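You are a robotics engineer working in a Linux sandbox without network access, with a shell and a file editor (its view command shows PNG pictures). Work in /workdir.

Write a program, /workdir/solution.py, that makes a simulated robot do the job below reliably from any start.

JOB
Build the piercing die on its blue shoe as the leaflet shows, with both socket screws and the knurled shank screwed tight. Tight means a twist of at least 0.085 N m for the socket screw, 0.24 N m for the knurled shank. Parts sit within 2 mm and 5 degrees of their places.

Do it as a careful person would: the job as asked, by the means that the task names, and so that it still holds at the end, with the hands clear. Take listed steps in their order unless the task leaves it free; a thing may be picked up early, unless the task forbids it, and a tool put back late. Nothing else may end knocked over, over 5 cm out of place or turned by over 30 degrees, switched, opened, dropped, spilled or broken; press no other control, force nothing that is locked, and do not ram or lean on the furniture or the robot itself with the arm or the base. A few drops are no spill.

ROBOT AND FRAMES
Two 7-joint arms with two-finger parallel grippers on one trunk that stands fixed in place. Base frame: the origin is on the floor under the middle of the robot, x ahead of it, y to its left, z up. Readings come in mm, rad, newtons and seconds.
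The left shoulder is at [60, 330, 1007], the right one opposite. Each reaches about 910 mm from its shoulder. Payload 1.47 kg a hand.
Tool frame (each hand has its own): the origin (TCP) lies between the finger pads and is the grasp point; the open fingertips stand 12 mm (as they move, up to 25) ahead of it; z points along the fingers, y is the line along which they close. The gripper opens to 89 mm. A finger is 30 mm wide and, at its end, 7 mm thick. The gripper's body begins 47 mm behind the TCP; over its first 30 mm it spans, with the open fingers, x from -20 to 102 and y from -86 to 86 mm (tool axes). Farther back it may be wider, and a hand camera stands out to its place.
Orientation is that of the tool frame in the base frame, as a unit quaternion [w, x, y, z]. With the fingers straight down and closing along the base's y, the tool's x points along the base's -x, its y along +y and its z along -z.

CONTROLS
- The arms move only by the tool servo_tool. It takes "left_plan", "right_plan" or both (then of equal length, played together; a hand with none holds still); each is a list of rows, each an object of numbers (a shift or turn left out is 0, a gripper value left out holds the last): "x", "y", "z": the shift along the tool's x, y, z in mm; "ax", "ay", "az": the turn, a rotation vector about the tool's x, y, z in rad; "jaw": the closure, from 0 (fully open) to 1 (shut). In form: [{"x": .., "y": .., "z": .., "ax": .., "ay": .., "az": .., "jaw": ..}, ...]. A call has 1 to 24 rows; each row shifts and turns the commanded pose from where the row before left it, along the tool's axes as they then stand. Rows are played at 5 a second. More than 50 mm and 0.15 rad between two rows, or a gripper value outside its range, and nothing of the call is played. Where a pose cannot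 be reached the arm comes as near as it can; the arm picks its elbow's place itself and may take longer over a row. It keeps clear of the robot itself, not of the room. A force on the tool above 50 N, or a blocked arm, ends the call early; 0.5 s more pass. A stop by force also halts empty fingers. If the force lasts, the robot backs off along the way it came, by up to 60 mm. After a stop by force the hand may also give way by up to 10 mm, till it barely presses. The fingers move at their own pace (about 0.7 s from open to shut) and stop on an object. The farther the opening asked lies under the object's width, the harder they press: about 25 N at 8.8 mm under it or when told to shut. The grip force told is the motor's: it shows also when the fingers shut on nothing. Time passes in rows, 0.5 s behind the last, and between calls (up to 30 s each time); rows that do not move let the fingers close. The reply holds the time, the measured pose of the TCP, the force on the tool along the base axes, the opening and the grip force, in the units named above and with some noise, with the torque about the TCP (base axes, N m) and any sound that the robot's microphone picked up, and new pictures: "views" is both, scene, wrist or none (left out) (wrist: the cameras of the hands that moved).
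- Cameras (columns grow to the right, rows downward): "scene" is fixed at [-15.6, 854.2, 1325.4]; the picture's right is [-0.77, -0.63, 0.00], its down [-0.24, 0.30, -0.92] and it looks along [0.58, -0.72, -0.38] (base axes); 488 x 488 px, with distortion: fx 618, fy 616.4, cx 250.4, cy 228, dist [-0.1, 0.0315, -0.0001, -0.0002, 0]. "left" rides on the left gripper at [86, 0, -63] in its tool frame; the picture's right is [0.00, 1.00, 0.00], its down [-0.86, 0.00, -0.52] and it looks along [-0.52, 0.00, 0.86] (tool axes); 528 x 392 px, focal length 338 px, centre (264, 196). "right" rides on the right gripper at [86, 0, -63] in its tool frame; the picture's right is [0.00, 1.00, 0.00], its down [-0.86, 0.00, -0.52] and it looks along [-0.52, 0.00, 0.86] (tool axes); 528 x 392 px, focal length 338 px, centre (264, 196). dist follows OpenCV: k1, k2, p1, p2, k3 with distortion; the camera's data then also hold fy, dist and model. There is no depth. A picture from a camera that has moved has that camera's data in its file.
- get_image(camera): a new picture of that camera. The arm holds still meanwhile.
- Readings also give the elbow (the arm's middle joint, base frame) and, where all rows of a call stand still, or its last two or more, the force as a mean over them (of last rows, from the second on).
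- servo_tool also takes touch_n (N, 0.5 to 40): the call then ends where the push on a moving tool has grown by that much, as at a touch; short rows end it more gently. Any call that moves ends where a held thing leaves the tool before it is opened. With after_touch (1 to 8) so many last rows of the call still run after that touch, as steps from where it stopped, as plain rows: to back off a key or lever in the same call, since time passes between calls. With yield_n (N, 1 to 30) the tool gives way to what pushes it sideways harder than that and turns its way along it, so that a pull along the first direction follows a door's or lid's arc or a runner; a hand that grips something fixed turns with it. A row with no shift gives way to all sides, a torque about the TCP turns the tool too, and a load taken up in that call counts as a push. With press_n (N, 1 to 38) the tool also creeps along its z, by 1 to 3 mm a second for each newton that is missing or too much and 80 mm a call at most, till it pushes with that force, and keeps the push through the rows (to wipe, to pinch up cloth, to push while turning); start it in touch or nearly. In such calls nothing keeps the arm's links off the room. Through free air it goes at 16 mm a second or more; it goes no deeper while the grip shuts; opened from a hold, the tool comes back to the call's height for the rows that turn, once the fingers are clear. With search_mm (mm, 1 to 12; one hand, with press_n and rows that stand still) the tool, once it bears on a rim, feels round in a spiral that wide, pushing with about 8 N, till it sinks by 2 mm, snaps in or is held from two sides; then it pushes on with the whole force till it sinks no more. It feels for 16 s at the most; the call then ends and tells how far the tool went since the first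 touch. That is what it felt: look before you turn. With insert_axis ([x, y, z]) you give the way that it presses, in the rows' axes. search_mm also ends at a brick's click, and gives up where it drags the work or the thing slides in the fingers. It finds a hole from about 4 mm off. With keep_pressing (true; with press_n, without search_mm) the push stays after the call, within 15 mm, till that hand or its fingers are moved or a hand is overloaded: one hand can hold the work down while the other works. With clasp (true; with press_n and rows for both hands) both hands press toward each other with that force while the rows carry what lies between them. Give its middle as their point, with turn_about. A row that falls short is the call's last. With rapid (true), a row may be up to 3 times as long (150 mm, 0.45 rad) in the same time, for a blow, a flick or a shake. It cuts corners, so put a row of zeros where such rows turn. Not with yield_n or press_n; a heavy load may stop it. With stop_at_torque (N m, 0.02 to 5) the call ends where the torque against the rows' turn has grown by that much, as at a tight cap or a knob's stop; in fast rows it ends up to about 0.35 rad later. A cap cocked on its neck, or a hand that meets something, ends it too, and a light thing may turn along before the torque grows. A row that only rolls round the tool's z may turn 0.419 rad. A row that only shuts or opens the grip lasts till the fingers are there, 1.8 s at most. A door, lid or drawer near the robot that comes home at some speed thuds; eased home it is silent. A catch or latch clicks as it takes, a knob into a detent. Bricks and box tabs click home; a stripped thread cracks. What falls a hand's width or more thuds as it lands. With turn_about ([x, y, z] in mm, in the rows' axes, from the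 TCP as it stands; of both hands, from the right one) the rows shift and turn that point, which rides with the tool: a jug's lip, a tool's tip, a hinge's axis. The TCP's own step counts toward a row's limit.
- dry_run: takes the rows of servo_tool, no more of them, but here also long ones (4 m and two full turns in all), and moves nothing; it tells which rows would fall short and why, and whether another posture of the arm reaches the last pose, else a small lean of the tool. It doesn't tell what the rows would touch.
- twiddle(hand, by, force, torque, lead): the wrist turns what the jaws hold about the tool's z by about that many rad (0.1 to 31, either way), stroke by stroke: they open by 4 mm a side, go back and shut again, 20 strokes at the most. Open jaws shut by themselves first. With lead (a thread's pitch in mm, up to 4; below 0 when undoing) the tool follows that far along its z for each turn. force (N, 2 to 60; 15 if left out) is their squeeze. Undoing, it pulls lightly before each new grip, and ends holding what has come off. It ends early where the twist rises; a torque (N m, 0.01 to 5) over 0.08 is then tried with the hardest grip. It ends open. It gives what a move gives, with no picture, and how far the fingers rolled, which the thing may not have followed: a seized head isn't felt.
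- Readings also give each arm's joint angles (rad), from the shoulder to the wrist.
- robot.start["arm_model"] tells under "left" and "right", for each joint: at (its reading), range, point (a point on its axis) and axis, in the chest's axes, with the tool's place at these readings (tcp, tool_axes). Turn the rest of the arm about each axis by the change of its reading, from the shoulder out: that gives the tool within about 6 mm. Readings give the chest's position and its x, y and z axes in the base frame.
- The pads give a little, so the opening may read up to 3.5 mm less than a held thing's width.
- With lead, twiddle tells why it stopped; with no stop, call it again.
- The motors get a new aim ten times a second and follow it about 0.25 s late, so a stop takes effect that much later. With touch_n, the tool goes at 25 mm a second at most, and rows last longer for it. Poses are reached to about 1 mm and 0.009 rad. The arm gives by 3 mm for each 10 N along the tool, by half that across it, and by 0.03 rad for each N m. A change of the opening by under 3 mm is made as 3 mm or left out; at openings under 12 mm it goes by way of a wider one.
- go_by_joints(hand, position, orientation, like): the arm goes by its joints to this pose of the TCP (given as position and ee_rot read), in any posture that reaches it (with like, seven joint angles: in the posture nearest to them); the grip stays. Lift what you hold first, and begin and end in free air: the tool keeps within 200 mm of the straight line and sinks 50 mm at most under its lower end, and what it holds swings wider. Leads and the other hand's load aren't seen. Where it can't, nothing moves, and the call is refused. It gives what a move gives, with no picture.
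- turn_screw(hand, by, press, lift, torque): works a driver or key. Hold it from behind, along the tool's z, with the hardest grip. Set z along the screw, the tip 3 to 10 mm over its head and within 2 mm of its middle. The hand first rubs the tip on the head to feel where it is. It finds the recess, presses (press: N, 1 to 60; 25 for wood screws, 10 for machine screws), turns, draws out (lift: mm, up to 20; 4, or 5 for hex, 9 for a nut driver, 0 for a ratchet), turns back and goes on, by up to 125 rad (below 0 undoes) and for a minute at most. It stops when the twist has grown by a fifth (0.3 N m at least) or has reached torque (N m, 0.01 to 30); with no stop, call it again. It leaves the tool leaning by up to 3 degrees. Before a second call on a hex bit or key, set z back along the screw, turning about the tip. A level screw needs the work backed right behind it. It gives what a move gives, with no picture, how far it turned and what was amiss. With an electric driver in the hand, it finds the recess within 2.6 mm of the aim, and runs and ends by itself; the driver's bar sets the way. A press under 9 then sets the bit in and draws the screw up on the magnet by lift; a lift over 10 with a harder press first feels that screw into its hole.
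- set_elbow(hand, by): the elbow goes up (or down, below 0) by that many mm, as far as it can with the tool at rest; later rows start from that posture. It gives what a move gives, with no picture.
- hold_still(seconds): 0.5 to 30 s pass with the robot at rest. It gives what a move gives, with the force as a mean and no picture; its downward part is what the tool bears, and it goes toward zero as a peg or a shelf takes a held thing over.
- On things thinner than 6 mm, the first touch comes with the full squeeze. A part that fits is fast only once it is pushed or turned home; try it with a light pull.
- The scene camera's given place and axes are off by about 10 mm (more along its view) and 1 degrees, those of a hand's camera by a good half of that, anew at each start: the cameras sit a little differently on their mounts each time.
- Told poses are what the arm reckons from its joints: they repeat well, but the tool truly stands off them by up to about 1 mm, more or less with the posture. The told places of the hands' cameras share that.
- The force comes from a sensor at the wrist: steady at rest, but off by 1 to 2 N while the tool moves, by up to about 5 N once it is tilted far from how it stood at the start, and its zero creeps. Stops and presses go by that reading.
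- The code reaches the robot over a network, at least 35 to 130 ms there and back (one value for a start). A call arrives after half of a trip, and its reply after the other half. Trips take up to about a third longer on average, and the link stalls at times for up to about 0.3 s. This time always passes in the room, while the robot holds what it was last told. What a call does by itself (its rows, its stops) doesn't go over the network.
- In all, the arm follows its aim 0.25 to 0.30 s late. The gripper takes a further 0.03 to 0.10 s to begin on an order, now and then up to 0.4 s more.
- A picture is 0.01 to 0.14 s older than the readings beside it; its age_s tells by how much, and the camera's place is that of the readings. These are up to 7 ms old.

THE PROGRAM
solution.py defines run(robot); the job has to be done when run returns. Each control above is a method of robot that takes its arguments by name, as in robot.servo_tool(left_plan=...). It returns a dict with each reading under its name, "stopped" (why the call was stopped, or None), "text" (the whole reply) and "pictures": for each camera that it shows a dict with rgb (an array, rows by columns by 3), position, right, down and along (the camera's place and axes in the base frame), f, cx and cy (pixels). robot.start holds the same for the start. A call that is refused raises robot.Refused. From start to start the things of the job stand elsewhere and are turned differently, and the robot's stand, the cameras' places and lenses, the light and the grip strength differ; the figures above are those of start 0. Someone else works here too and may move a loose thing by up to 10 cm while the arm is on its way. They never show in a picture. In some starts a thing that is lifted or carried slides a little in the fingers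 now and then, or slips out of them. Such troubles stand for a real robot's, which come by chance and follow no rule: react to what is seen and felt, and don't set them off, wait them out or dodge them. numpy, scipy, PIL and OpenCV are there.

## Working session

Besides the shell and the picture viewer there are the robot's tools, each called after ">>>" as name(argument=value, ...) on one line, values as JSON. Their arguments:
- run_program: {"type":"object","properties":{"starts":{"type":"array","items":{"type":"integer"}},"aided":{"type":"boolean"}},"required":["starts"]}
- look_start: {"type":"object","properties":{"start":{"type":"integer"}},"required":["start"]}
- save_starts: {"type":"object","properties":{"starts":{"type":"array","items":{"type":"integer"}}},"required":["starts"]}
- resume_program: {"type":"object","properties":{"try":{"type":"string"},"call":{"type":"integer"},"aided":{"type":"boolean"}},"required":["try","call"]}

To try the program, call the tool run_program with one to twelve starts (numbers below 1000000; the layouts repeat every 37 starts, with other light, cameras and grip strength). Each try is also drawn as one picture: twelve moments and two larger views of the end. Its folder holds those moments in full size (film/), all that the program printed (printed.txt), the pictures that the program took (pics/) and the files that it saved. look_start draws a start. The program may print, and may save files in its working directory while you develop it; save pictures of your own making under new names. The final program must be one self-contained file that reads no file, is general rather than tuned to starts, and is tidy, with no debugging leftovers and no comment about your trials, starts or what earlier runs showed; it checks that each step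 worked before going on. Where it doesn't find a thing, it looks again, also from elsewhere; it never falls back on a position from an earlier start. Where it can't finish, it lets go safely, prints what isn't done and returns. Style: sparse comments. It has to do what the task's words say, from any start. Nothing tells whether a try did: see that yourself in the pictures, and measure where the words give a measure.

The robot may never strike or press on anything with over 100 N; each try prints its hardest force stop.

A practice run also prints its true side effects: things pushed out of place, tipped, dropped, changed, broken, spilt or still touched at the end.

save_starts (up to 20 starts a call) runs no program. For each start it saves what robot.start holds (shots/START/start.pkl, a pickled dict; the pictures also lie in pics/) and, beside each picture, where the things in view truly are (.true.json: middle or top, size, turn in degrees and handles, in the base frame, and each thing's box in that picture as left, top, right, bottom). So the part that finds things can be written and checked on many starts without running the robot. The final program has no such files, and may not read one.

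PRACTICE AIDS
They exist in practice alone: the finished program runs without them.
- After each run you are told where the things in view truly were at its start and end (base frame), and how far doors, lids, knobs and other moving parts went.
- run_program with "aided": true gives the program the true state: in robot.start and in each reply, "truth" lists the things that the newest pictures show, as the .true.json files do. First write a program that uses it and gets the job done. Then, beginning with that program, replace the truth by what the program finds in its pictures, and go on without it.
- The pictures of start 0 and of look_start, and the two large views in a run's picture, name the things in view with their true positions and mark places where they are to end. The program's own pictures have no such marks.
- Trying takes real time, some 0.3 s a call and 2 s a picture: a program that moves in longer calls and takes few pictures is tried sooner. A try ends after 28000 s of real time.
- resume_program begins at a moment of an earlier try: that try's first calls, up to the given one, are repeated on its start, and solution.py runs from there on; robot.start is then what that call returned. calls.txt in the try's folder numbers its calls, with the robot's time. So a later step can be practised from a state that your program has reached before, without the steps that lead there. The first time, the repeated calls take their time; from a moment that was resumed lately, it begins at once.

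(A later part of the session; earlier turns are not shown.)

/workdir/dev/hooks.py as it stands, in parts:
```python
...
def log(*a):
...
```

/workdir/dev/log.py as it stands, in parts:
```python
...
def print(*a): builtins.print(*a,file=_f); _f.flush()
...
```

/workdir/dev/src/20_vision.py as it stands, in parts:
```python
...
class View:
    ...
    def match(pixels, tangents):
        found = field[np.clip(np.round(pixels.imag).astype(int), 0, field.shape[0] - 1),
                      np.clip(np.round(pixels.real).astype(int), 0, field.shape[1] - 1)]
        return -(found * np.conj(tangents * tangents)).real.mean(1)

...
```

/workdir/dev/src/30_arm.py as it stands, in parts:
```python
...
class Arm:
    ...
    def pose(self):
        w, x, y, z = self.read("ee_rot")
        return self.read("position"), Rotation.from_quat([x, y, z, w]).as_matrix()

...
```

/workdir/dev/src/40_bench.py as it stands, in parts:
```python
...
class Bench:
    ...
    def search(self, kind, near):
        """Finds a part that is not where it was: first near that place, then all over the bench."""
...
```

>>> run_program(starts=[8,9,10,11], aided=true)

```text
start 8: the program ran to its end; ended at 979 s after 404 calls; force stops 6, the hardest at 62 N; side effects: none; picture: runs/017_start8/film.png
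truly, at the start (base frame, mm): die block middle [537.0, 86.0, 747.0], turned -89.0 degrees; stripper bridge middle [578.0, -236.0, 746.0], turned -54.0 degrees; punch plate middle [866.0, 53.0, 758.0], turned -103.0 degrees; backing plate middle [817.0, -202.0, 757.0], turned -82.0 degrees; guide pillar middle [706.0, 213.0, 796.0], turned -71.0 degrees; die spring middle [620.0, 47.0, 765.0], turned -85.0 degrees; steel dowel middle [647.0, 198.0, 768.0], turned -71.0 degrees; die bush middle [617.0, -2.0, 747.0], turned -64.0 degrees; piercing punch middle [668.0, -225.0, 765.0], turned -90.0 degrees; guide pillar middle [732.0, 138.0, 796.0], turned -71.0 degrees; die spring middle [540.0, -83.0, 765.0], turned -108.0 degrees; steel dowel middle [662.0, 156.0, 768.0], turned -71.0 degrees; die bush middle [634.0, -113.0, 747.0], turned -67.0 degrees; piercing punch middle [669.0, -270.0, 765.0], turned -90.0 degrees; socket screw middle [669.0, -315.0, 765.0], turned -90.0 degrees; socket screw middle [729.0, -315.0, 765.0], turned -90.0 degrees
truly, at the end (base frame, mm): die block middle [710.0, -51.0, 770.0], turned -90.0 degrees; stripper bridge middle [710.0, -51.0, 783.0], turned 90.0 degrees; punch plate middle [712.0, -45.0, 803.0], turned -93.0 degrees; backing plate middle [710.0, -47.0, 812.0], turned -92.0 degrees; guide pillar middle [765.0, 70.0, 749.0], turned 70.0 degrees; die bush middle [617.0, -2.0, 747.0], turned -64.0 degrees; piercing punch middle [668.0, -226.0, 765.0], turned -88.0 degrees; guide pillar middle [731.0, 138.0, 796.0], turned -72.0 degrees; die spring middle [526.0, -205.0, 753.0], turned -57.0 degrees; piercing punch middle [669.0, -271.0, 765.0], turned -90.0 degrees; socket screw middle [669.0, -316.0, 765.0], turned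 -90.0 degrees; knurled shank middle [801.0, -19.0, 756.0], turned 35.0 degrees; hex key middle [729.0, -240.0, 802.0], turned -89.0 degrees; pin block middle [699.0, -270.0, 767.0], turned -90.0 degrees; pin block middle [690.0, 166.0, 751.0], turned -71.0 degrees; plate rest middle [817.0, -206.0, 746.0], turned -81.0 degrees

start 9: the program ran to its end; ended at 1731 s after 665 calls; force stops 1, the hardest at 50 N; side effects: none; picture: runs/017_start9/film.png
truly, at the start (base frame, mm): die block middle [569.0, 170.0, 747.0], turned -92.0 degrees; stripper bridge middle [576.0, -280.0, 746.0], turned -77.0 degrees; punch plate middle [876.0, 94.0, 758.0], turned -99.0 degrees; backing plate middle [844.0, -174.0, 757.0], turned -98.0 degrees; guide pillar middle [717.0, 265.0, 796.0], turned -76.0 degrees; die spring middle [607.0, 24.0, 765.0], turned -119.0 degrees; steel dowel middle [657.0, 256.0, 768.0], turned -76.0 degrees; die bush middle [602.0, -152.0, 747.0], turned -119.0 degrees; piercing punch middle [676.0, -272.0, 765.0], turned -88.0 degrees; guide pillar middle [736.0, 188.0, 796.0], turned -76.0 degrees; die spring middle [662.0, -195.0, 765.0], turned -98.0 degrees; steel dowel middle [668.0, 212.0, 768.0], turned -76.0 degrees; die bush middle [604.0, -113.0, 747.0], turned -77.0 degrees; piercing punch middle [677.0, -317.0, 765.0], turned -88.0 degrees; socket screw middle [679.0, -362.0, 765.0], turned -88.0 degrees; socket screw middle [739.0, -360.0, 765.0], turned -88.0 degrees
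truly, at the end (base frame, mm): die block middle [625.0, 51.0, 747.0], turned -81.0 degrees; stripper bridge middle [709.0, -50.0, 768.0], turned -90.0 degrees; punch plate middle [709.0, -50.0, 817.0], turned -91.0 degrees; backing plate middle [709.0, -50.0, 826.0], turned -91.0 degrees; guide pillar middle [710.0, 35.0, 796.0], turned -82.0 degrees; die spring middle [710.0, 35.0, 787.0], turned -143.0 degrees; steel dowel middle [697.0, -3.0, 768.0], turned -79.0 degrees; die bush middle [602.0, -152.0, 747.0], turned -119.0 degrees; piercing punch middle [676.0, -272.0, 765.0], turned -88.0 degrees; guide pillar middle [708.0, -135.0, 796.0], turned -80.0 degrees; die spring middle [708.0, -135.0, 787.0], turned 84.0 degrees; steel dowel middle [721.0, -96.0, 768.0], turned -79.0 degrees; die bush middle [604.0, -113.0, 747.0], turned -77.0 degrees; piercing punch middle [678.0, -317.0, 765.0], turned -88.0 degrees; socket screw middle [679.0, -362.0, 765.0], turned -88.0 degrees; socket screw middle [739.0, -360.0, 765.0], turned -88.0 degrees

start 10: the program ran to its end; ended at 1163 s after 479 calls; force stops 2, the hardest at 92 N; side effects: none; picture: runs/017_start10/film.png
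truly, at the start (base frame, mm): die block middle [557.0, 196.0, 747.0], turned -69.0 degrees; stripper bridge middle [557.0, -247.0, 746.0], turned -114.0 degrees; punch plate middle [829.0, 134.0, 758.0], turned -94.0 degrees; backing plate middle [813.0, -225.0, 757.0], turned -98.0 degrees; guide pillar middle [739.0, 255.0, 796.0], turned -107.0 degrees; die spring middle [585.0, 28.0, 765.0], turned -115.0 degrees; steel dowel middle [683.0, 277.0, 768.0], turned -107.0 degrees; die bush middle [585.0, -114.0, 747.0], turned -117.0 degrees; piercing punch middle [657.0, -209.0, 765.0], turned -99.0 degrees; guide pillar middle [716.0, 178.0, 796.0], turned -107.0 degrees; die spring middle [530.0, -54.0, 765.0], turned -89.0 degrees; steel dowel middle [670.0, 234.0, 768.0], turned -107.0 degrees; die bush middle [599.0, -20.0, 747.0], turned -82.0 degrees; piercing punch middle [650.0, -254.0, 765.0], turned -99.0 degrees; socket screw middle [644.0, -298.0, 765.0], turned -99.0 degrees; socket screw middle [703.0, -307.0, 765.0], turned -99.0 degrees
truly, at the end (base frame, mm): die block middle [710.0, -50.0, 770.0], turned -90.0 degrees; stripper bridge middle [710.0, -50.0, 783.0], turned -90.0 degrees; punch plate middle [779.0, 295.0, 745.0], turned -63.0 degrees; backing plate middle [710.0, -48.0, 816.0], turned -90.0 degrees; guide pillar middle [710.0, 36.0, 796.0], turned -79.0 degrees; die spring middle [710.0, 36.0, 787.0], turned -127.0 degrees; die bush middle [585.0, -114.0, 747.0], turned -117.0 degrees; piercing punch middle [656.0, -208.0, 765.0], turned -100.0 degrees; guide pillar middle [710.0, -134.0, 796.0], turned -34.0 degrees; die spring middle [710.0, -134.0, 787.0], turned -91.0 degrees; die bush middle [599.0, -20.0, 747.0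], turned -82.0 degrees; piercing punch middle [649.0, -253.0, 765.0], turned -100.0 degrees; socket screw middle [642.0, -297.0, 765.0], turned -99.0 degrees; socket screw middle [701.0, -307.0, 765.0], turned -99.0 degrees; hex key middle [713.0, -233.0, 802.0], turned -100.0 degrees; pin block middle [679.0, -258.0, 767.0], turned -100.0 degrees
Not done: a plate's rest may be out of its place.

start 11: the program ran to its end; ended at 1905 s after 809 calls; force stops 4, the hardest at 50 N; side effects: none; picture: runs/017_start11/film.png
truly, at the start (base frame, mm): die block middle [574.0, 164.0, 747.0], turned -102.0 degrees; stripper bridge middle [594.0, -276.0, 746.0], turned -107.0 degrees; punch plate middle [850.0, 95.0, 758.0], turned -94.0 degrees; backing plate middle [820.0, -224.0, 757.0], turned -88.0 degrees; guide pillar middle [725.0, 249.0, 796.0], turned -68.0 degrees; die spring middle [561.0, 55.0, 765.0], turned -110.0 degrees; steel dowel middle [668.0, 232.0, 768.0], turned -68.0 degrees; die bush middle [623.0, -33.0, 747.0], turned -108.0 degrees; piercing punch middle [686.0, -227.0, 765.0], turned -92.0 degrees; guide pillar middle [755.0, 175.0, 796.0], turned -68.0 degrees; die spring middle [540.0, -138.0, 765.0], turned -73.0 degrees; steel dowel middle [684.0, 190.0, 768.0], turned -68.0 degrees; die bush middle [578.0, -91.0, 747.0], turned -59.0 degrees; piercing punch middle [685.0, -272.0, 765.0], turned -92.0 degrees; socket screw middle [683.0, -317.0, 765.0], turned -92.0 degrees; socket screw middle [743.0, -319.0, 765.0], turned -92.0 degrees
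truly, at the end (base frame, mm): die block middle [683.0, -48.0, 769.0], turned 100.0 degrees; stripper bridge middle [684.0, -48.0, 783.0], turned -80.0 degrees; punch plate middle [684.0, -51.0, 803.0], turned -79.0 degrees; backing plate middle [649.0, -68.0, 784.0], turned -75.0 degrees; guide pillar middle [835.0, 1.0, 749.0], turned -52.0 degrees; die bush middle [622.0, -33.0, 747.0], turned -107.0 degrees; piercing punch middle [686.0, -227.0, 765.0], turned -92.0 degrees; guide pillar middle [754.0, 178.0, 796.0], turned -70.0 degrees; die spring middle [560.0, -182.0, 765.0], turned -169.0 degrees; die bush middle [527.0, -143.0, 747.0], turned -93.0 degrees; piercing punch middle [685.0, -272.0, 765.0], turned -92.0 degrees; socket screw middle [683.0, -317.0, 765.0], turned -92.0 degrees; socket screw middle [743.0, -319.0, 765.0], turned -92.0 degrees; knurled shank middle [548.0, -138.0, 756.0], turned -143.0 degrees; hex key middle [746.0, -244.0, 802.0], turned -92.0 degrees; pin block middle [715.0, -273.0, 767.0], turned -92.0 degrees
```

```bash
cd /workdir/runs; F='guess|spot |settled|hole|hooked|socket|track|untwist|inhand|die \[|above|shut|SAVE|pulled|sits|down \[|seen '; grep -vE "$F" 017_start8/log.txt | sed -n '/layout/,$p' | cut -c1-175 | head -90
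```

```text
  18    55 layout 8 /workdir/runs/017_start8 
  18    55 tow backing plate 1 10 31 39 [ 767.28 -458.27  739.34] -116 
  29   105 found backing plate [ 750.75 -452.23  743.34] [0. 0. 1.] -104.2 T[[750,-453,744,-104,0]] 
  32   116 found rest [ 816.82 -206.79  745.84] [0. 0. 1.] -171.0 T[] 
  32   116 rest [ 0.13 -5.35  0.  ] 1 
  32   116 plan dowel right 25 49 0.0 10.9 11.0 
  43   138 plan dowel right 32 4 0.7 10.6 11.0 
  55   160 plan die block right 10 90 0.0 10.6 10.1 
  60   171 DROP row 4 [601.2, 37.4, 830.6] None 
  61   173 TROUBLE the die block slipped out of the fingers 
  65   183 found die block [553.97  67.92 746.84] [0. 0. 1.] -87.3 T[[554,69,747,-87,0]] 
  65   183 plan die block left 32 -87 2.1 10.5 10.5 
  77   207 plan stripper right 10 -54 0.0 10.5 10.4 
  83   220 DROP row 8 [626.8, -167.6, 830.4] None 
  84   223 TROUBLE the stripper slipped out of the fingers 
  87   229 found stripper [ 611.39 -190.23  757.84] [-0.21  0.06  0.98] -15.0 T[[612,-191,759,-15,13]] 
  87   229 plan stripper right 10 -15 0.0 10.8 10.4 
  98   253 plan pillar left 25 -11 0.0 11.0 11.0 
 104   267 DROP row 8 [707.4, 65.3, 911.9] None 
 105   269   * servo_tool heard: thud 
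 105   269 TROUBLE the pillar slipped out of the fingers 
 111   282 found pillar [768.93  79.79 748.34] [-0.94  0.35  0.  ] 0.0 T[[769,82,749,70,90],[732,138,796,-71,0]] 
 111   282 plan pillar left 36 -20 1 0.5 9.9 
 113   288   * servo_tool stops so far: 1 | stopped in row 4 (left hand): the arm was blocked (hand on something outside); the commanded pose is now the measured one 
 113   288 TROUBLE the left arm was stopped on its way 
 113   288 plan pillar left 36 -20 1 0.5 9.9 
 114   290   * servo_tool stops so far: 1 
 115   292   * servo_tool stops so far: 2, the hardest at 59 N | stopped in row 5 (left hand): the force on the tool passed its limit at 59 N (the readings are from after the 
 115   292 TROUBLE the left arm was stopped on its way 
 115   292 plan pillar left 36 -20 1 0.5 9.9 
 116   295   * servo_tool stops so far: 2, the hardest at 59 N 
 117   296   * servo_tool stops so far: 3, the hardest at 60 N | stopped in row 5 (left hand): the force on the tool passed its limit at 60 N (the readings are from after the 
 117   296 TROUBLE the left arm was stopped on its way 
 117   296 SKIP pillar the left arm was stopped on its way 
 117   296 plan pillar left 36 -20 1 0.5 6.5 
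 118   299   * servo_tool stops so far: 3, the hardest at 60 N 
 119   301   * servo_tool stops so far: 4, the hardest at 61 N | stopped in row 5 (left hand): the force on the tool passed its limit at 61 N (the readings are from after the 
 119   301 TROUBLE the left arm was stopped on its way 
 119   301 plan pillar left 36 -20 1 0.5 6.5 
 120   304   * servo_tool stops so far: 4, the hardest at 61 N 
 121   305   * servo_tool stops so far: 5, the hardest at 61 N | stopped in row 5 (left hand): the force on the tool passed its limit at 56 N (the readings are from after the 
 121   305 TROUBLE the left arm was stopped on its way 
 121   305 plan pillar left 36 -20 1 0.5 6.5 
 122   308   * servo_tool stops so far: 5, the hardest at 61 N 
 123   310   * servo_tool stops so far: 6, the hardest at 62 N | stopped in row 5 (left hand): the force on the tool passed its limit at 62 N (the readings are from after the 
 123   310 TROUBLE the left arm was stopped on its way 
 123   310 plan pillar left 36 -20 1 0.5 6.5 
 124   312   * servo_tool stops so far: 6, the hardest at 62 N 
 125   314   * servo_tool stops so far: 7, the hardest at 62 N | stopped in row 5 (left hand): the force on the tool passed its limit at 56 N (the readings are from after the 
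 125   314 TROUBLE the left arm was stopped on its way 
 125   314 SKIP pillar the left arm was stopped on its way 
 125   314 plan spring left 40 -45 0.0 11.0 10.7 
 126   317   * servo_tool stops so far: 7, the hardest at 62 N 
 127   319   * servo_tool stops so far: 7, the hardest at 62 N 
 128   321   * servo_tool stops so far: 7, the hardest at 62 N 
 129   322   * servo_tool stops so far: 7, the hardest at 62 N 
 130   324   * servo_tool stops so far: 7, the hardest at 62 N 
 130   324 DROP row 4 [607.2, -26.4, 854.4] None 
 131   326   * servo_tool stops so far: 7, the hardest at 62 N 
 131   326 TROUBLE the spring slipped out of the fingers 
 132   330   * servo_tool stops so far: 7, the hardest at 62 N 
 133   331   * servo_tool stops so far: 7, the hardest at 62 N 
 134   334   * go_by_joints stops so far: 7, the hardest at 62 N 
 135   335   * servo_tool stops so far: 7, the hardest at 62 N 
 136   337   * servo_tool stops so far: 7, the hardest at 62 N 
 137   339   * servo_tool stops so far: 7, the hardest at 62 N 
 137   339 found spring [572.13 -58.78 764.34] [0. 0. 1.] -6.9 T[[620,47,765,-85,0],[572,-59,765,-116,0]] 
 137   339 plan spring right 40 23 0.0 11.0 10.5 
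 138   342   * servo_tool stops so far: 7, the hardest at 62 N 
 139   344   * servo_tool stops so far: 7, the hardest at 62 N 
 140   346   * servo_tool stops so far: 7, the hardest at 62 N 
 141   347   * servo_tool stops so far: 7, the hardest at 62 N 
 142   349   * servo_tool stops so far: 7, the hardest at 62 N 
 143   351   * servo_tool stops so far: 7, the hardest at 62 N 
 144   355   * go_by_joints stops so far: 7, the hardest at 62 N 
 145   357   * servo_tool stops so far: 7, the hardest at 62 N 
 146   358   * servo_tool stops so far: 7, the hardest at 62 N 
 147   359   * servo_tool stops so far: 7, the hardest at 62 N 
 148   360   * servo_tool stops so far: 7, the hardest at 62 N 
 149   362   * servo_tool stops so far: 7, the hardest at 62 N 
 150   373   * servo_tool the right tool went since the first touch: [-6.5, 7.0, -0.2] | stops so far: 7, the hardest at 62 N 
 150   373 search [-6.16  7.32  4.14] [-1.7 -2.2  7.6] 
 151   374   * servo_tool stops so far: 7, the hardest at 62 N 
 152   376   * servo_tool stops so far: 7, the hardest at 62 N 
 153   377   * servo_tool stops so far: 7, the hardest at 62 N 
 154   378   * servo_tool stops so far: 7, the hardest at 62 N 
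 155   379   * servo_tool stops so far: 7, the hardest at 62 N 
 156   380   * servo_tool stops so far: 7, the hardest at 62 N 
 157   382   * servo_tool stops so far: 7, the hardest at 62 N 
 158   399   * servo_tool the right tool went since the first touch: [0.1, -3.2, 0.0] | stops so far: 7, the hardest at 62 N 
```

```bash
cd /workdir/dev; cat > lg.py <<'EOF'
import sys,re
run=sys.argv[1]; a,b=(int(sys.argv[2]),int(sys.argv[3])) if len(sys.argv)>3 else (0,9999); v=int(sys.argv[4]) if len(sys.argv)>4 else 0
skip=['guess|spot |settled|hole|hooked|socket|track|untwist|inhand|die \\[|above|shut|SAVE|pulled|sits|down \\[|seen |plan |stroke |calibrate|pressed','guess|spot |untwist|SAVE|pulled|settled|socket','untwist|SAVE'][v]
for l in open(f'/workdir/runs/{run}/log.txt'):
    m=re.match(r'\s*(\d+)\s+(\d+) (.*)',l)
    if not m: print(l.rstrip()[:150]); continue
    if not a<=int(m[1])<=b: continue
    t=m[3]
    t=re.sub(r'(\| )?stops so far: \d+(, the hardest at \d+ N)?( \| )?','',t)
    t=re.sub(r'; the commanded pose.*| \(the readings.*','',t).replace('servo_tool ','').replace('slipped out of the fingers','slipped')
    if re.fullmatch(r'\s*\* (go_by_joints)?\s*',t) or (re.search(skip,t) and not t.startswith(('TROUBLE','SKIP'))): continue
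    t=re.sub(r'-?\d+\.\d+',lambda k:('%.1f'%float(k[0]) if abs(float(k[0]))>=1.5 else k[0]),t); t=re.sub(r' +',' ',t)
    print(m[1],t[:150])
EOF
sed -i 's/ex = \[l for l in r.get("text", "").split("\\n") if l and not l.startswith(("t:",/ex = [l for l in r.get("text", "").split("\\n") if l and not l.startswith(("stops so far", "t:",/' hooks.py; python3 lg.py 017_start9
```

```text
18 layout 9 /workdir/runs/017_start9 
18 tow backing plate -1 10 10 5 [ 830.8 -263.5 749.6] -98 
27 found backing plate [ 834.7 -260.2 755.8] [-0.09 0.02 1. ] -96.0 T[[835,-262,757,-96,0]] 
27 tow backing plate 1 10 28 35 [ 767.1 -480.8 739.3] -122 
37 found backing plate [ 759.5 -475.7 743.3] [0. 0. 1.] -114.6 T[[759,-476,744,-115,0]] 
43 found rest [ 831. -246.4 747.7] [ 0.02 -0.01 1. ] -3.3 T[] 
43 rest [-12.1 -71.9 1.9] 5 
55 found rest [ 844.8 -169.7 745.8] [0. 0. 1.] -7.4 T[] 
55 rest [1.8 4.7 0. ] 0 
82  * the left tool went since the first touch: [-2.1, 0.8, -0.3] 
82 search [-1.7 -0.26 -1.8] [-3.1 2.5 11.3] 
92 DROP row 7 [661.9, 24.8, 830.2] None 
93 TROUBLE the die block slipped 
97 found die block [624.6 51.4 746.8] [0. 0. 1.] -81.0 T[[625,51,747,-81,0]] 
105 found die block [624.5 51.3 746.8] [0. 0. 1.] -81.1 T[[625,51,747,-81,0]] 
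111 found die block [624.5 51.5 746.8] [0. 0. 1.] -81.0 T[[625,51,747,-81,0]] 
119 found die block [624.5 51.4 746.8] [0. 0. 1.] -81.0 T[[625,51,747,-81,0]] 
119 shove die block right [-88.9 -14.1 0. ] 0.3 9 4 
122 shoved [ 0.03 0.56 20.8] [-0.6 -0.2 2. ] 
129 found die block [624.5 51.4 746.8] [0. 0. 1.] -81.1 T[[625,51,747,-81,0]] 
135 found die block [624.4 51.2 746.8] [0. 0. 1.] -81.0 T[[625,51,747,-81,0]] 
143 found die block [624.5 51.6 746.8] [0. 0. 1.] -81.0 T[[625,51,747,-81,0]] 
149 found die block [624.5 51.2 746.8] [0. 0. 1.] -81.0 T[[625,51,747,-81,0]] 
149 shove die block right [-88.9 -14.1 0. ] 0.3 9 4 
154 shoved [-0.07 1.17 20.9] [0.2 0.4 1.3] 
159 found die block [624.5 51.6 746.8] [0. 0. 1.] -81.1 T[[625,51,747,-81,0]] 
165 found die block [624.6 51.5 746.8] [0. 0. 1.] -81.0 T[[625,51,747,-81,0]] 
171 found die block [624.4 51.2 746.8] [0. 0. 1.] -81.0 T[[625,51,747,-81,0]] 
171 TROUBLE the die block could not be taken 
179 found die block [624.7 51.5 746.8] [0. 0. 1.] -81.0 T[[625,51,747,-81,0]] 
185 found die block [624.6 51.4 746.8] [0. 0. 1.] -81.0 T[[625,51,747,-81,0]] 
193 found die block [624.5 51.6 746.8] [0. 0. 1.] -81.1 T[[625,51,747,-81,0]] 
193 shove die block right [-19.8 -3.1 0. ] 0.3 9 4 
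196 shoved [-0.45 0.8 20.6] [-0.3 -0.4 1.5] 
203 found die block [624.5 51.5 746.8] [0. 0. 1.] -81.0 T[[625,51,747,-81,0]] 
209 found die block [624.3 51.7 746.8] [0. 0. 1.] -81.0 T[[625,51,747,-81,0]] 
217 found die block [624.4 51.4 746.8] [0. 0. 1.] -81.0 T[[625,51,747,-81,0]] 
224 found die block [624.5 51.4 746.8] [0. 0. 1.] -81.0 T[[625,51,747,-81,0]] 
224 shove die block right [-88.9 -14.1 0. ] 0.3 9 4 
229 shoved [ 0.39 0.49 20.9] [ 0.3 -0.2 2.2] 
234 found die block [624.6 51.4 746.8] [0. 0. 1.] -80.9 T[[625,51,747,-81,0]] 
240 found die block [625.0 51.1 746.8] [0. 0. 1.] -81.2 T[[625,51,747,-81,0]] 
246 found die block [624.4 51.6 746.8] [0. 0. 1.] -81.1 T[[625,51,747,-81,0]] 
246 TROUBLE the die block could not be taken 
254 found die block [624.6 51.6 746.8] [0. 0. 1.] -81.1 T[[625,51,747,-81,0]] 
261 found die block [624.6 51.8 746.8] [0. 0. 1.] -81.0 T[[625,51,747,-81,0]] 
269 found die block [624.5 51.8 746.8] [0. 0. 1.] -81.1 T[[625,51,747,-81,0]] 
269 shove die block right [-19.8 -3.1 0. ] 0.3 9 4 
272 shoved [ 0.91 0.39 20.8] [-0.4 -0.5 1.9] 
277 found die block [624.6 51.3 746.8] [0. 0. 1.] -81.0 T[[625,51,747,-81,0]] 
284 found die block [624.5 51.3 746.8] [0. 0. 1.] -81.0 T[[625,51,747,-81,0]] 
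292 found die block [624.5 51.5 746.8] [0. 0. 1.] -80.9 T[[625,51,747,-81,0]] 
298 found die block [624.6 51.5 746.8] [0. 0. 1.] -81.0 T[[625,51,747,-81,0]] 
298 shove die block right [-19.8 -3.1 0. ] 0.3 9 4 
303 shoved [-0.39 0.71 20.7] [-0.2 -0.4 1.9] 
308 found die block [624.6 51.8 746.8] [0. 0. 1.] -81.1 T[[625,51,747,-81,0]] 
314 found die block [624.7 51.4 746.8] [0. 0. 1.] -81.0 T[[625,51,747,-81,0]] 
320 found die block [624.5 51.4 746.8] [0. 0. 1.] -81.1 T[[625,51,747,-81,0]] 
320 TROUBLE the die block could not be taken 
320 SKIP die block the die block could not be taken 
328 DROP row 8 [618.5, -206.3, 830.6] None 
329 TROUBLE the stripper slipped 
334 found stripper [ 606.8 -222.5 757.5] [-0.14 0.14 0.98] -47.2 T[[607,-223,757,-47,11]] 
345 TROUBLE the stripper is not in its seat 
348 found stripper [708.5 -48.5 768.0] [-0.01 -0. 1. ] -90.2 T[[709,-49,768,-90,0]] 
359 TROUBLE the stripper is not in its seat 
362 found stripper [708.5 -49.0 767.9] [-0. -0. 1.] -90.1 T[[709,-50,768,-90,0]] 
379 DROP row 3 [713.6, 236.1, 945.2] None 
380 TROUBLE the pillar slipped 
383 found pillar [715.6 264.5 795.3] [0. 0. 1.] -76.0 T[[716,265,796,-89,0],[736,188,796,-76,0]] 
399 DROP row 3 [729.1, 130.0, 893.8] None 
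400 TROUBLE the pillar slipped 
403 found pillar [737.1 188.0 795.3] [0. 0. 1.] -76.0 T[[709,35,796,-88,0],[737,188,796,-65,0]] 
420 DROP row 7 [681.6, -61.9, 909.2] None 
421 TROUBLE the spring slipped 
430 found spring [555.4 -33.6 764.3] [0. 0. 1.] 1.6 T[[556,-34,765,-142,0],[586,-223,753,-53,90]] 
469 found spring [ 586. -222.0 752.5] [-0.78 -0.63 0. ] 0.0 T[[710,36,787,-143,0],[586,-223,753,-53,90]] 
477 refused it found no way there; nothing moved 
485 tow punch plate 1 10 25 2 [803.5 291.9 739.3] 118 
491  * stopped in row 11 (left hand): the force on the tool passed its limit at 50 N
495 found punch plate [881.0 113.9 757.3] [0. 0. 1.] -97.8 T[[881,114,758,-98,0]] 
495 tow punch plate 1 10 25 3 [804.0 309.9 739.3] 119 
505 found punch plate [788.8 301.3 744.3] [0. 0. 1.] -73.0 T[[789,302,745,-73,0]] 
510 DROP row 7 [747.9, 165.7, 885.7] None 
511 TROUBLE the punch plate slipped 
514 found punch plate [776.8 184.2 753.2 ] [0.21 0.04 0.98] -76.6 T[[778,185,756,-77,32]] 
514 tow punch plate 1 4.0 22 -65 [746.3 389.3 739.3] 100 
518 found punch plate [778.0 184.1 755.1] [0.5 0.12 0.86] -76.6 T[[778,185,756,-77,32]] 
518 tow punch plate 1 4.0 22 -65 [746.1 388.8 739.3] 101 
521  * stopped in row 7 (left hand): the force on the tool changed by as much as was asked
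527 found punch plate [751.6 390.1 744.3] [0. 0. 1.] -76.4 T[[752,390,745,-76,0]] 
542 found rest [883.4 105.9 745.8] [0. 0. 1.] -2.7 T[] 
542 rest [ 7.8 11.9 0. ] 7 
548 DROP row 5 [749.3, -416.9, 898.5] None 
549 TROUBLE the backing plate slipped 
552 found backing plate [ 765.9 -436.0 743.3] [0. 0. 1.] -113.5 T[[766,-437,744,-114,0]] 
571 DROP row 3 [684.3, 114.5, 891.8] None 
572 TROUBLE the shank slipped 
576 found shank [725.2 96.9 755.7] [ 0.81 -0.58 -0.08] 107.7 T[] 
576 shove shank left [-16.3 11.6 0. ] 0.4 -35 45 
580  * stopped in row 2 (left hand): the force on the tool changed by as much as was asked
580 shoved [ 4.4 -0.07 40.8] [ 1.5 -0.2 0.6] 
584 found shank [725.4 97.3 755.3] [ 0.81 -0.58 -0.11] 144.2 T[] 
584 shove shank left [-16.2 11.7 0. ] 0.4 -36 45 
586  * stopped in row 2 (left hand): the force on the tool changed by as much as was asked
586 shoved [ 4.8 0.61 42.0] [ 1.6 -0.2 0.8] 
590 found shank [724.9 97.1 755.3] [ 0.81 -0.57 -0.11] 144.8 T[] 
590 shove shank left [-16.4 11.5 0. ] 0.4 -35 45 
592  * stopped in row 2 (left hand): the force on the tool changed by as much as was asked
592 shoved [ 3.8 0.47 42.2] [ 1.2 -0.5 0.2] 
596 found shank [725.0 96.8 755.3] [ 0.82 -0.57 -0.11] 145.2 T[] 
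596 shove shank left [-16.4 11.4 0. ] 0.4 -35 45 
598  * stopped in row 2 (left hand): the force on the tool changed by as much as was asked
598 shoved [ 4.5 -0.76 41.7] [1.5 0. 0.3] 
602 found shank [724.8 97.1 755.3] [ 0.81 -0.57 -0.11] 144.8 T[] 
602 shove shank left [-16.3 11.5 0. ] 0.4 -35 45 
606  * stopped in row 2 (left hand): the force on the tool changed by as much as was asked
606 shoved [ 5.2 0.73 41.6] [ 1.6 -0.7 0.8] 
625 TROUBLE the shank was not found 
646 TROUBLE the shank was not found 
663 TROUBLE the shank was not found 
663 SKIP shank the shank was not found 
664 end real 4433.6 cpu 329.0 
```

```bash
cd /workdir/dev; python3 lg.py 017_start10; python3 lg.py 017_start11 0 330
```

```text
18 layout 10 /workdir/runs/017_start10 
18 tow backing plate 1 10 22 14 [ 745.4 -413.9 740.0] -114 
28 found backing plate [ 724.4 -413.7 744.0] [0. 0. 1.] -102.6 T[[724,-416,744,-103,0]] 
31 found rest [ 812.4 -226.1 746.5] [0. 0. 1.] -7.8 T[] 
31 rest [ 0.06 -3.4 0. ] 1 
63 DROP row 2 [570.7, 174.6, 830.6] None 
64 TROUBLE the die block slipped 
68 found die block [556.9 192.3 747.5] [0. 0. 1.] -70.6 T[[557,193,747,-70,0]] 
86 DROP row 2 [576.4, -221.5, 829.1] None 
87 TROUBLE the stripper slipped 
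90 found stripper [ 552.1 -243.3 746.0] [0. 0. 1.] -112.8 T[[553,-245,746,-113,0]] 
108 DROP row 7 [718.8, 113.3, 922.4] None 
109  * heard: thud 
109 TROUBLE the pillar slipped 
115 found pillar [644.2 92.8 749.0] [-0.9 0.43 0. ] 0.0 T[[645,94,749,65,90],[716,178,796,-105,0]] 
125 found pillar [644.5 93.1 749.0] [ 0.9 -0.43 0. ] 0.0 T[[645,94,749,65,90],[716,178,796,-105,0]] 
139  * the right tool went since the first touch: [-0.2, -0.6, -14.6] | stopped in row 2 (right hand): it sank and bears again, or is held from two sides
139 search [ 2.1 -1.24 -3.7] [ 0.5 -0.3 0.5] 
148 DROP row 5 [711.4, 85.2, 946.0] None 
149 TROUBLE the pillar slipped 
157 found pillar [761.1 132.3 758.3 ] [ 0.99 -0.09 0.06] 4.6 T[[710,35,796,-64,0],[761,134,760,76,76]] 
164 TROUBLE the pillar is held badly 
172 found pillar [560.5 120.9 749.0] [ 0.94 -0.35 0. ] 0.0 T[[710,35,796,-64,0],[561,121,749,66,90]] 
180 found pillar [559.8 119.6 749.0] [ 0.91 -0.4 0. ] 0.0 T[[710,35,796,-64,0],[561,121,749,66,90]] 
203 DROP row 6 [660.8, 38.5, 908.8] None 
204 TROUBLE the spring slipped 
207 found spring [620.1 19.4 754.4] [-0.14 0.26 0.95] 97.0 T[[609,20,753,92,90],[530,-54,765,-89,0]] 
216  * the left tool went since the first touch: [0.8, 0.3, -0.9] 
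216 search [ 2.3 -0.92 73.0] [-1.1 -0.7 7.8] 
224  * the left tool went since the first touch: [-2.5, 4.8, -0.6] 
224 search [-1.7 4.1 72.0] [-0.8 -1.9 7.6] 
225 TROUBLE the spring does not go in 
232 found spring [552.2 87.4 753.2] [ 0.69 -0.72 0. ] 0.0 T[[553,88,753,45,90],[530,-54,765,-89,0]] 
259 tow punch plate 1 10 31 4 [782.5 381.9 740.0] 118 
269 found punch plate [772.9 380.8 745.0] [0. 0. 1.] -68.6 T[[773,382,745,-68,0]] 
274 DROP row 6 [745.0, 235.4, 834.6] None 
275 TROUBLE the punch plate slipped 
281 found punch plate [777.6 293.8 755.0] [0.17 0.09 0.98] -63.2 T[[779,295,756,-63,30]] 
281 tow punch plate 1 4.0 13 3 [722.6 400.4 740.0] 117 
285 found punch plate [777.6 294. 755.0] [0.17 0.09 0.98] -63.1 T[[779,295,756,-63,30]] 
285 tow punch plate 1 4.0 13 3 [722.6 400.6 740.0] 117 
289 found punch plate [777.7 293.9 754.8] [0.18 0.09 0.98] -63.2 T[[779,295,756,-63,30]] 
289 tow punch plate 1 4.0 13 3 [722.6 400.5 740.0] 117 
293 found punch plate [777.8 294.1 754.8] [0.15 0.08 0.99] -63.1 T[[779,295,756,-63,30]] 
293 tow punch plate 1 4.0 13 3 [722.8 400.7 740.0] 117 
297 found punch plate [777.9 293.9 754.3] [0.14 0.08 0.99] -63.1 T[[779,295,756,-63,30]] 
297 tow punch plate 1 4.0 13 3 [722.9 400.6 740.0] 117 
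301 found punch plate [778.0 294.1 753.9 ] [0.13 0.08 0.99] -63.2 T[[779,295,756,-63,30]] 
301 tow punch plate 1 4.0 13 3 [723.4 400.8 740.0] 117 
305 found punch plate [777.6 294.0 754.9 ] [0.15 0.08 0.99] -63.1 T[[779,295,756,-63,30]] 
305 TROUBLE the punch plate cannot be brought within reach 
305 tow punch plate 1 4.0 13 3 [722.6 400.7 740.0] 117 
309 found punch plate [777.8 294.0 755.5] [0.18 0.08 0.98] -63.2 T[[779,295,756,-63,30]] 
309 tow punch plate 1 4.0 13 3 [722.7 400.7 740.0] 117 
313 found punch plate [777.8 293.9 754.4] [0.15 0.08 0.99] -63.1 T[[779,295,756,-63,30]] 
313 tow punch plate 1 4.0 13 3 [722.8 400.6 740.0] 117 
317 found punch plate [777.7 293.9 754.8 ] [0.16 0.08 0.98] -63.2 T[[779,295,756,-63,30]] 
317 tow punch plate 1 4.0 13 3 [722.8 400.6 740.0] 117 
321 found punch plate [777.6 294.2 754.6] [0.17 0.09 0.98] -63.1 T[[779,295,756,-63,30]] 
321 tow punch plate 1 4.0 13 3 [722.5 400.8 740.0] 117 
327 found punch plate [779. 294.6 753.7] [0.06 0.03 1. ] -63.2 T[[779,295,756,-63,30]] 
327 tow punch plate 1 4.0 13 3 [724.5 401.5 740.0] 117 
331 found punch plate [777.7 293.5 754.5] [0.16 0.09 0.98] -63.1 T[[779,295,756,-63,30]] 
331 TROUBLE the punch plate cannot be brought within reach 
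331 tow punch plate 1 4.0 13 3 [722.7 400.2 740.0] 117 
335 found punch plate [777.8 293.8 754.5 ] [0.15 0.08 0.98] -63.2 T[[779,295,756,-63,30]] 
335 tow punch plate 1 4.0 13 3 [722.9 400.5 740.0] 117 
339 found punch plate [777.7 293.9 754.7] [0.15 0.08 0.99] -63.1 T[[779,295,756,-63,30]] 
339 tow punch plate 1 4.0 13 3 [722.7 400.5 740.0] 117 
343 found punch plate [777.8 293.8 754.7] [0.15 0.08 0.98] -63.1 T[[779,295,756,-63,30]] 
343 tow punch plate 1 4.0 13 3 [722.8 400.5 740.0] 117 
347 found punch plate [777.9 294.4 754.4] [0.13 0.08 0.99] -63.2 T[[779,295,756,-63,30]] 
347 tow punch plate 1 4.0 13 3 [723.2 401.1 740.0] 117 
351 found punch plate [777.7 293.9 755.1] [0.17 0.09 0.98] -63.2 T[[779,295,756,-63,30]] 
351 tow punch plate 1 4.0 13 3 [722.7 400.6 740.0] 117 
355 found punch plate [777.6 293.7 754.8] [0.17 0.09 0.98] -63.2 T[[779,295,756,-63,30]] 
355 TROUBLE the punch plate cannot be brought within reach 
355 SKIP punch plate the punch plate cannot be brought within reach 
361 DROP row 6 [719.1, -326.1, 897.7] None 
362 TROUBLE the backing plate slipped 
365 found backing plate [ 737.6 -370.5 744.0] [0. 0. 1.] -102.7 T[[738,-372,744,-103,0]] 
393 DROP row 2 [665.2, 136.1, 869.8] None 
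394 TROUBLE the shank slipped 
398 found shank [653.3 189.3 779.5] [0. 0. 1.] -107.4 T[] 
410 TROUBLE the shank is not in its seat 
417 found shank [814.4 -43. 755.9] [-0.98 -0.14 -0.11] 7.9 T[] 
426 found shank [814.4 -42.9 755.9] [-0.98 -0.14 -0.11] 8.1 T[] 
434 found shank [814.4 -43.1 755.9] [-0.98 -0.15 -0.11] 8.6 T[] 
442 found shank [814.2 -42.6 755.9] [-0.98 -0.14 -0.11] 8.3 T[] 
442 shove shank right [19.8 2.9 0. ] 0.4 8 30 
444 shoved [ 4.7 -0.77 33.6] [ 0.6 -0.2 -0.5] 
448 found shank [814.4 -43.1 755.9] [-0.98 -0.15 -0.11] 8.7 T[] 
472 found shank [813.3 -46.0 755.9] [-0.99 -0.03 -0.11] 1.9 T[] 
476  * stopped in row 4 (right hand): the force on the tool passed its limit at 61 N
476 TROUBLE the right arm was stopped on its way 
478  * stopped in row 4 (right hand): the force on the tool passed its limit at 92 N
478 TROUBLE the right arm was stopped on its way 
478 SKIP shank the right arm was stopped on its way 
479 end real 3220.9 cpu 180.2 
18 layout 11 /workdir/runs/017_start11 
18 tow backing plate 1 10 31 38 [ 766.5 -470.7 739.7] -119 
29 found backing plate [ 754.3 -466.6 743.7] [0. 0. 1.] -109.9 T[[754,-467,744,-110,0]] 
32 found rest [ 821.0 -221.9 746.2] [0. 0. 1.] -177.2 T[] 
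32 rest [1.16 0.89 0. ] 0 
72 found die block [559.0 249.2 747.2] [0. 0. 1.] -101.5 T[[559,248,747,-102,0]] 
78 DROP row 6 [620.3, 126.2, 841.2] None 
79 TROUBLE the die block slipped 
83 found die block [600.5 168.9 747.2] [0. 0. 1.] -96.0 T[[601,168,747,-96,0]] 
90  * stopped in row 14 (right hand): the held thing left the tool
90 TROUBLE the die block slipped 
97 found die block [675.7 -0.83 771.0] [0.14 0.04 0.99] -89.3 T[[677,-1,784,-88,42]] 
104 found die block [671.3 -0.41 785.4] [0.11 0.04 0.99] -89.1 T[[677,-1,784,-88,42]] 
104 shove die block right [-40.0 -0.66 0. ] 0.3 1 14 
107 shoved [-38.0 -2.3 4.0] [11.7 1.3 1.9] 
113 found die block [596.8 -11.2 761.5 ] [-0.26 -0.04 0.97] -42.8 T[[596,-12,762,-43,15]] 
136 DROP row 3 [617.3, -218.1, 829.5] None 
137 TROUBLE the stripper slipped 
140 found stripper [ 592.6 -274.2 745.7] [0. 0. 1.] -103.2 T[[592,-275,746,-103,0]] 
160 DROP row 8 [678.5, 82.2, 902.5] None 
161  * heard: thud 
161 TROUBLE the pillar slipped 
169 found pillar [756.9 105.1 748.7] [-0.99 -0.17 0. ] 0.0 T[[757,104,749,-80,90],[755,175,796,-68,0]] 
175 found pillar [756.8 104.9 748.7] [-0.99 -0.17 0. ] 0.0 T[[757,104,749,-80,90],[755,175,796,-68,0]] 
182 found pillar [756.8 104.9 748.7] [-0.99 -0.17 0. ] 0.0 T[[757,104,749,-80,90],[755,175,796,-68,0]] 
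188 found pillar [756.8 104.8 748.7] [-0.99 -0.17 0. ] 0.0 T[[757,104,749,-80,90],[755,175,796,-68,0]] 
188 shove pillar left [-59.1 -10.3 -0. ] 0.3 10 45 
190 shoved [ 0.76 -1.12 21.7] [ 0. -0.2 0.2] 
194 found pillar [757.0 104.9 748.7] [-0.98 -0.18 0. ] 0.0 T[[757,104,749,-80,90],[755,175,796,-68,0]] 
200 found pillar [757.0 104.7 748.7] [-0.99 -0.17 0. ] 0.0 T[[757,104,749,-80,90],[755,175,796,-68,0]] 
206 found pillar [757.0 105.0 748.7] [-0.98 -0.17 0. ] 0.0 T[[757,104,749,-80,90],[755,175,796,-68,0]] 
214 found pillar [756.8 105.0 748.7] [-0.99 -0.17 0. ] 0.0 T[[757,104,749,-80,90],[755,175,796,-68,0]] 
214 shove pillar left [-59.1 -10.3 -0. ] 0.3 10 45 
216 shoved [ 1.19 -0.88 21.7] [-0.2 -0.6 0. ] 
220 found pillar [756.8 105.0 748.7] [-0.99 -0.17 0. ] 0.0 T[[757,104,749,-80,90],[755,175,796,-68,0]] 
226 found pillar [756.9 104.8 748.7] [-0.98 -0.17 0. ] 0.0 T[[757,104,749,-80,90],[755,175,796,-68,0]] 
232 found pillar [756.9 104.9 748.7] [-0.99 -0.17 0. ] 0.0 T[[757,104,749,-80,90],[755,175,796,-68,0]] 
232 TROUBLE the pillar could not be taken 
238 found pillar [756.9 104.9 748.7] [-0.99 -0.17 0. ] 0.0 T[[757,104,749,-80,90],[755,175,796,-68,0]] 
245 found pillar [756.7 104.7 748.7] [-0.99 -0.17 0. ] 0.0 T[[757,104,749,-80,90],[755,175,796,-69,0]] 
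253 found pillar [756.8 104.8 748.7] [-0.99 -0.17 0. ] 0.0 T[[757,104,749,-80,90],[755,175,796,-69,0]] 
253 shove pillar left [-59.1 -10.3 -0. ] 0.3 10 45 
255 shoved [ 1.6 -0.2 21.4] [ 0. -0.7 0. ] 
259 found pillar [757.0 105.1 748.7] [-0.99 -0.17 0. ] 0.0 T[[757,104,749,-80,90],[755,175,796,-69,0]] 
265 found pillar [756.7 104.8 748.7] [-0.99 -0.17 0. ] 0.0 T[[757,104,749,-80,90],[755,175,796,-69,0]] 
271 found pillar [756.9 104.8 748.7] [-0.99 -0.17 0. ] 0.0 T[[757,104,749,-80,90],[755,175,796,-69,0]] 
277 found pillar [756.9 104.7 748.7] [-0.99 -0.17 0. ] 0.0 T[[757,104,749,-80,90],[755,175,796,-69,0]] 
277 shove pillar left [-59.1 -10.2 -0. ] 0.3 10 45 
279 shoved [ 0.17 -0.88 21.5] [-0.5 -0.1 0.3] 
283 found pillar [756.8 105. 748.7] [-0.99 -0.17 0. ] 0.0 T[[757,104,749,-80,90],[755,175,796,-69,0]] 
289 found pillar [756.8 105.0 748.7] [-0.99 -0.17 0. ] 0.0 T[[757,104,749,-80,90],[755,175,796,-69,0]] 
297 found pillar [756.8 105.0 748.7] [-0.98 -0.17 0. ] 0.0 T[[757,104,749,-80,90],[754,175,796,-69,0]] 
297 TROUBLE the pillar could not be taken 
304 found pillar [756.9 105.0 748.7] [-0.99 -0.17 0. ] 0.0 T[[757,104,749,-80,90],[755,175,796,-69,0]] 
310 found pillar [756.9 105. 748.7] [-0.99 -0.17 0. ] 0.0 T[[757,104,749,-80,90],[755,175,796,-69,0]] 
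316 found pillar [756.8 105.2 748.7] [-0.99 -0.17 0. ] 0.0 T[[757,104,749,-80,90],[755,175,796,-69,0]] 
316 shove pillar left [-59.1 -10.2 -0. ] 0.3 10 45 
318 shoved [-0.18 0.26 21.6] [-0.5 -0.6 0.6] 
322 found pillar [756.9 104.5 748.7] [-0.99 -0.17 0. ] 0.0 T[[757,104,749,-80,90],[755,175,796,-69,0]] 
328 found pillar [756.8 105.0 748.7] [-0.99 -0.17 0. ] 0.0 T[[757,104,749,-80,90],[755,175,796,-68,0]] 
```

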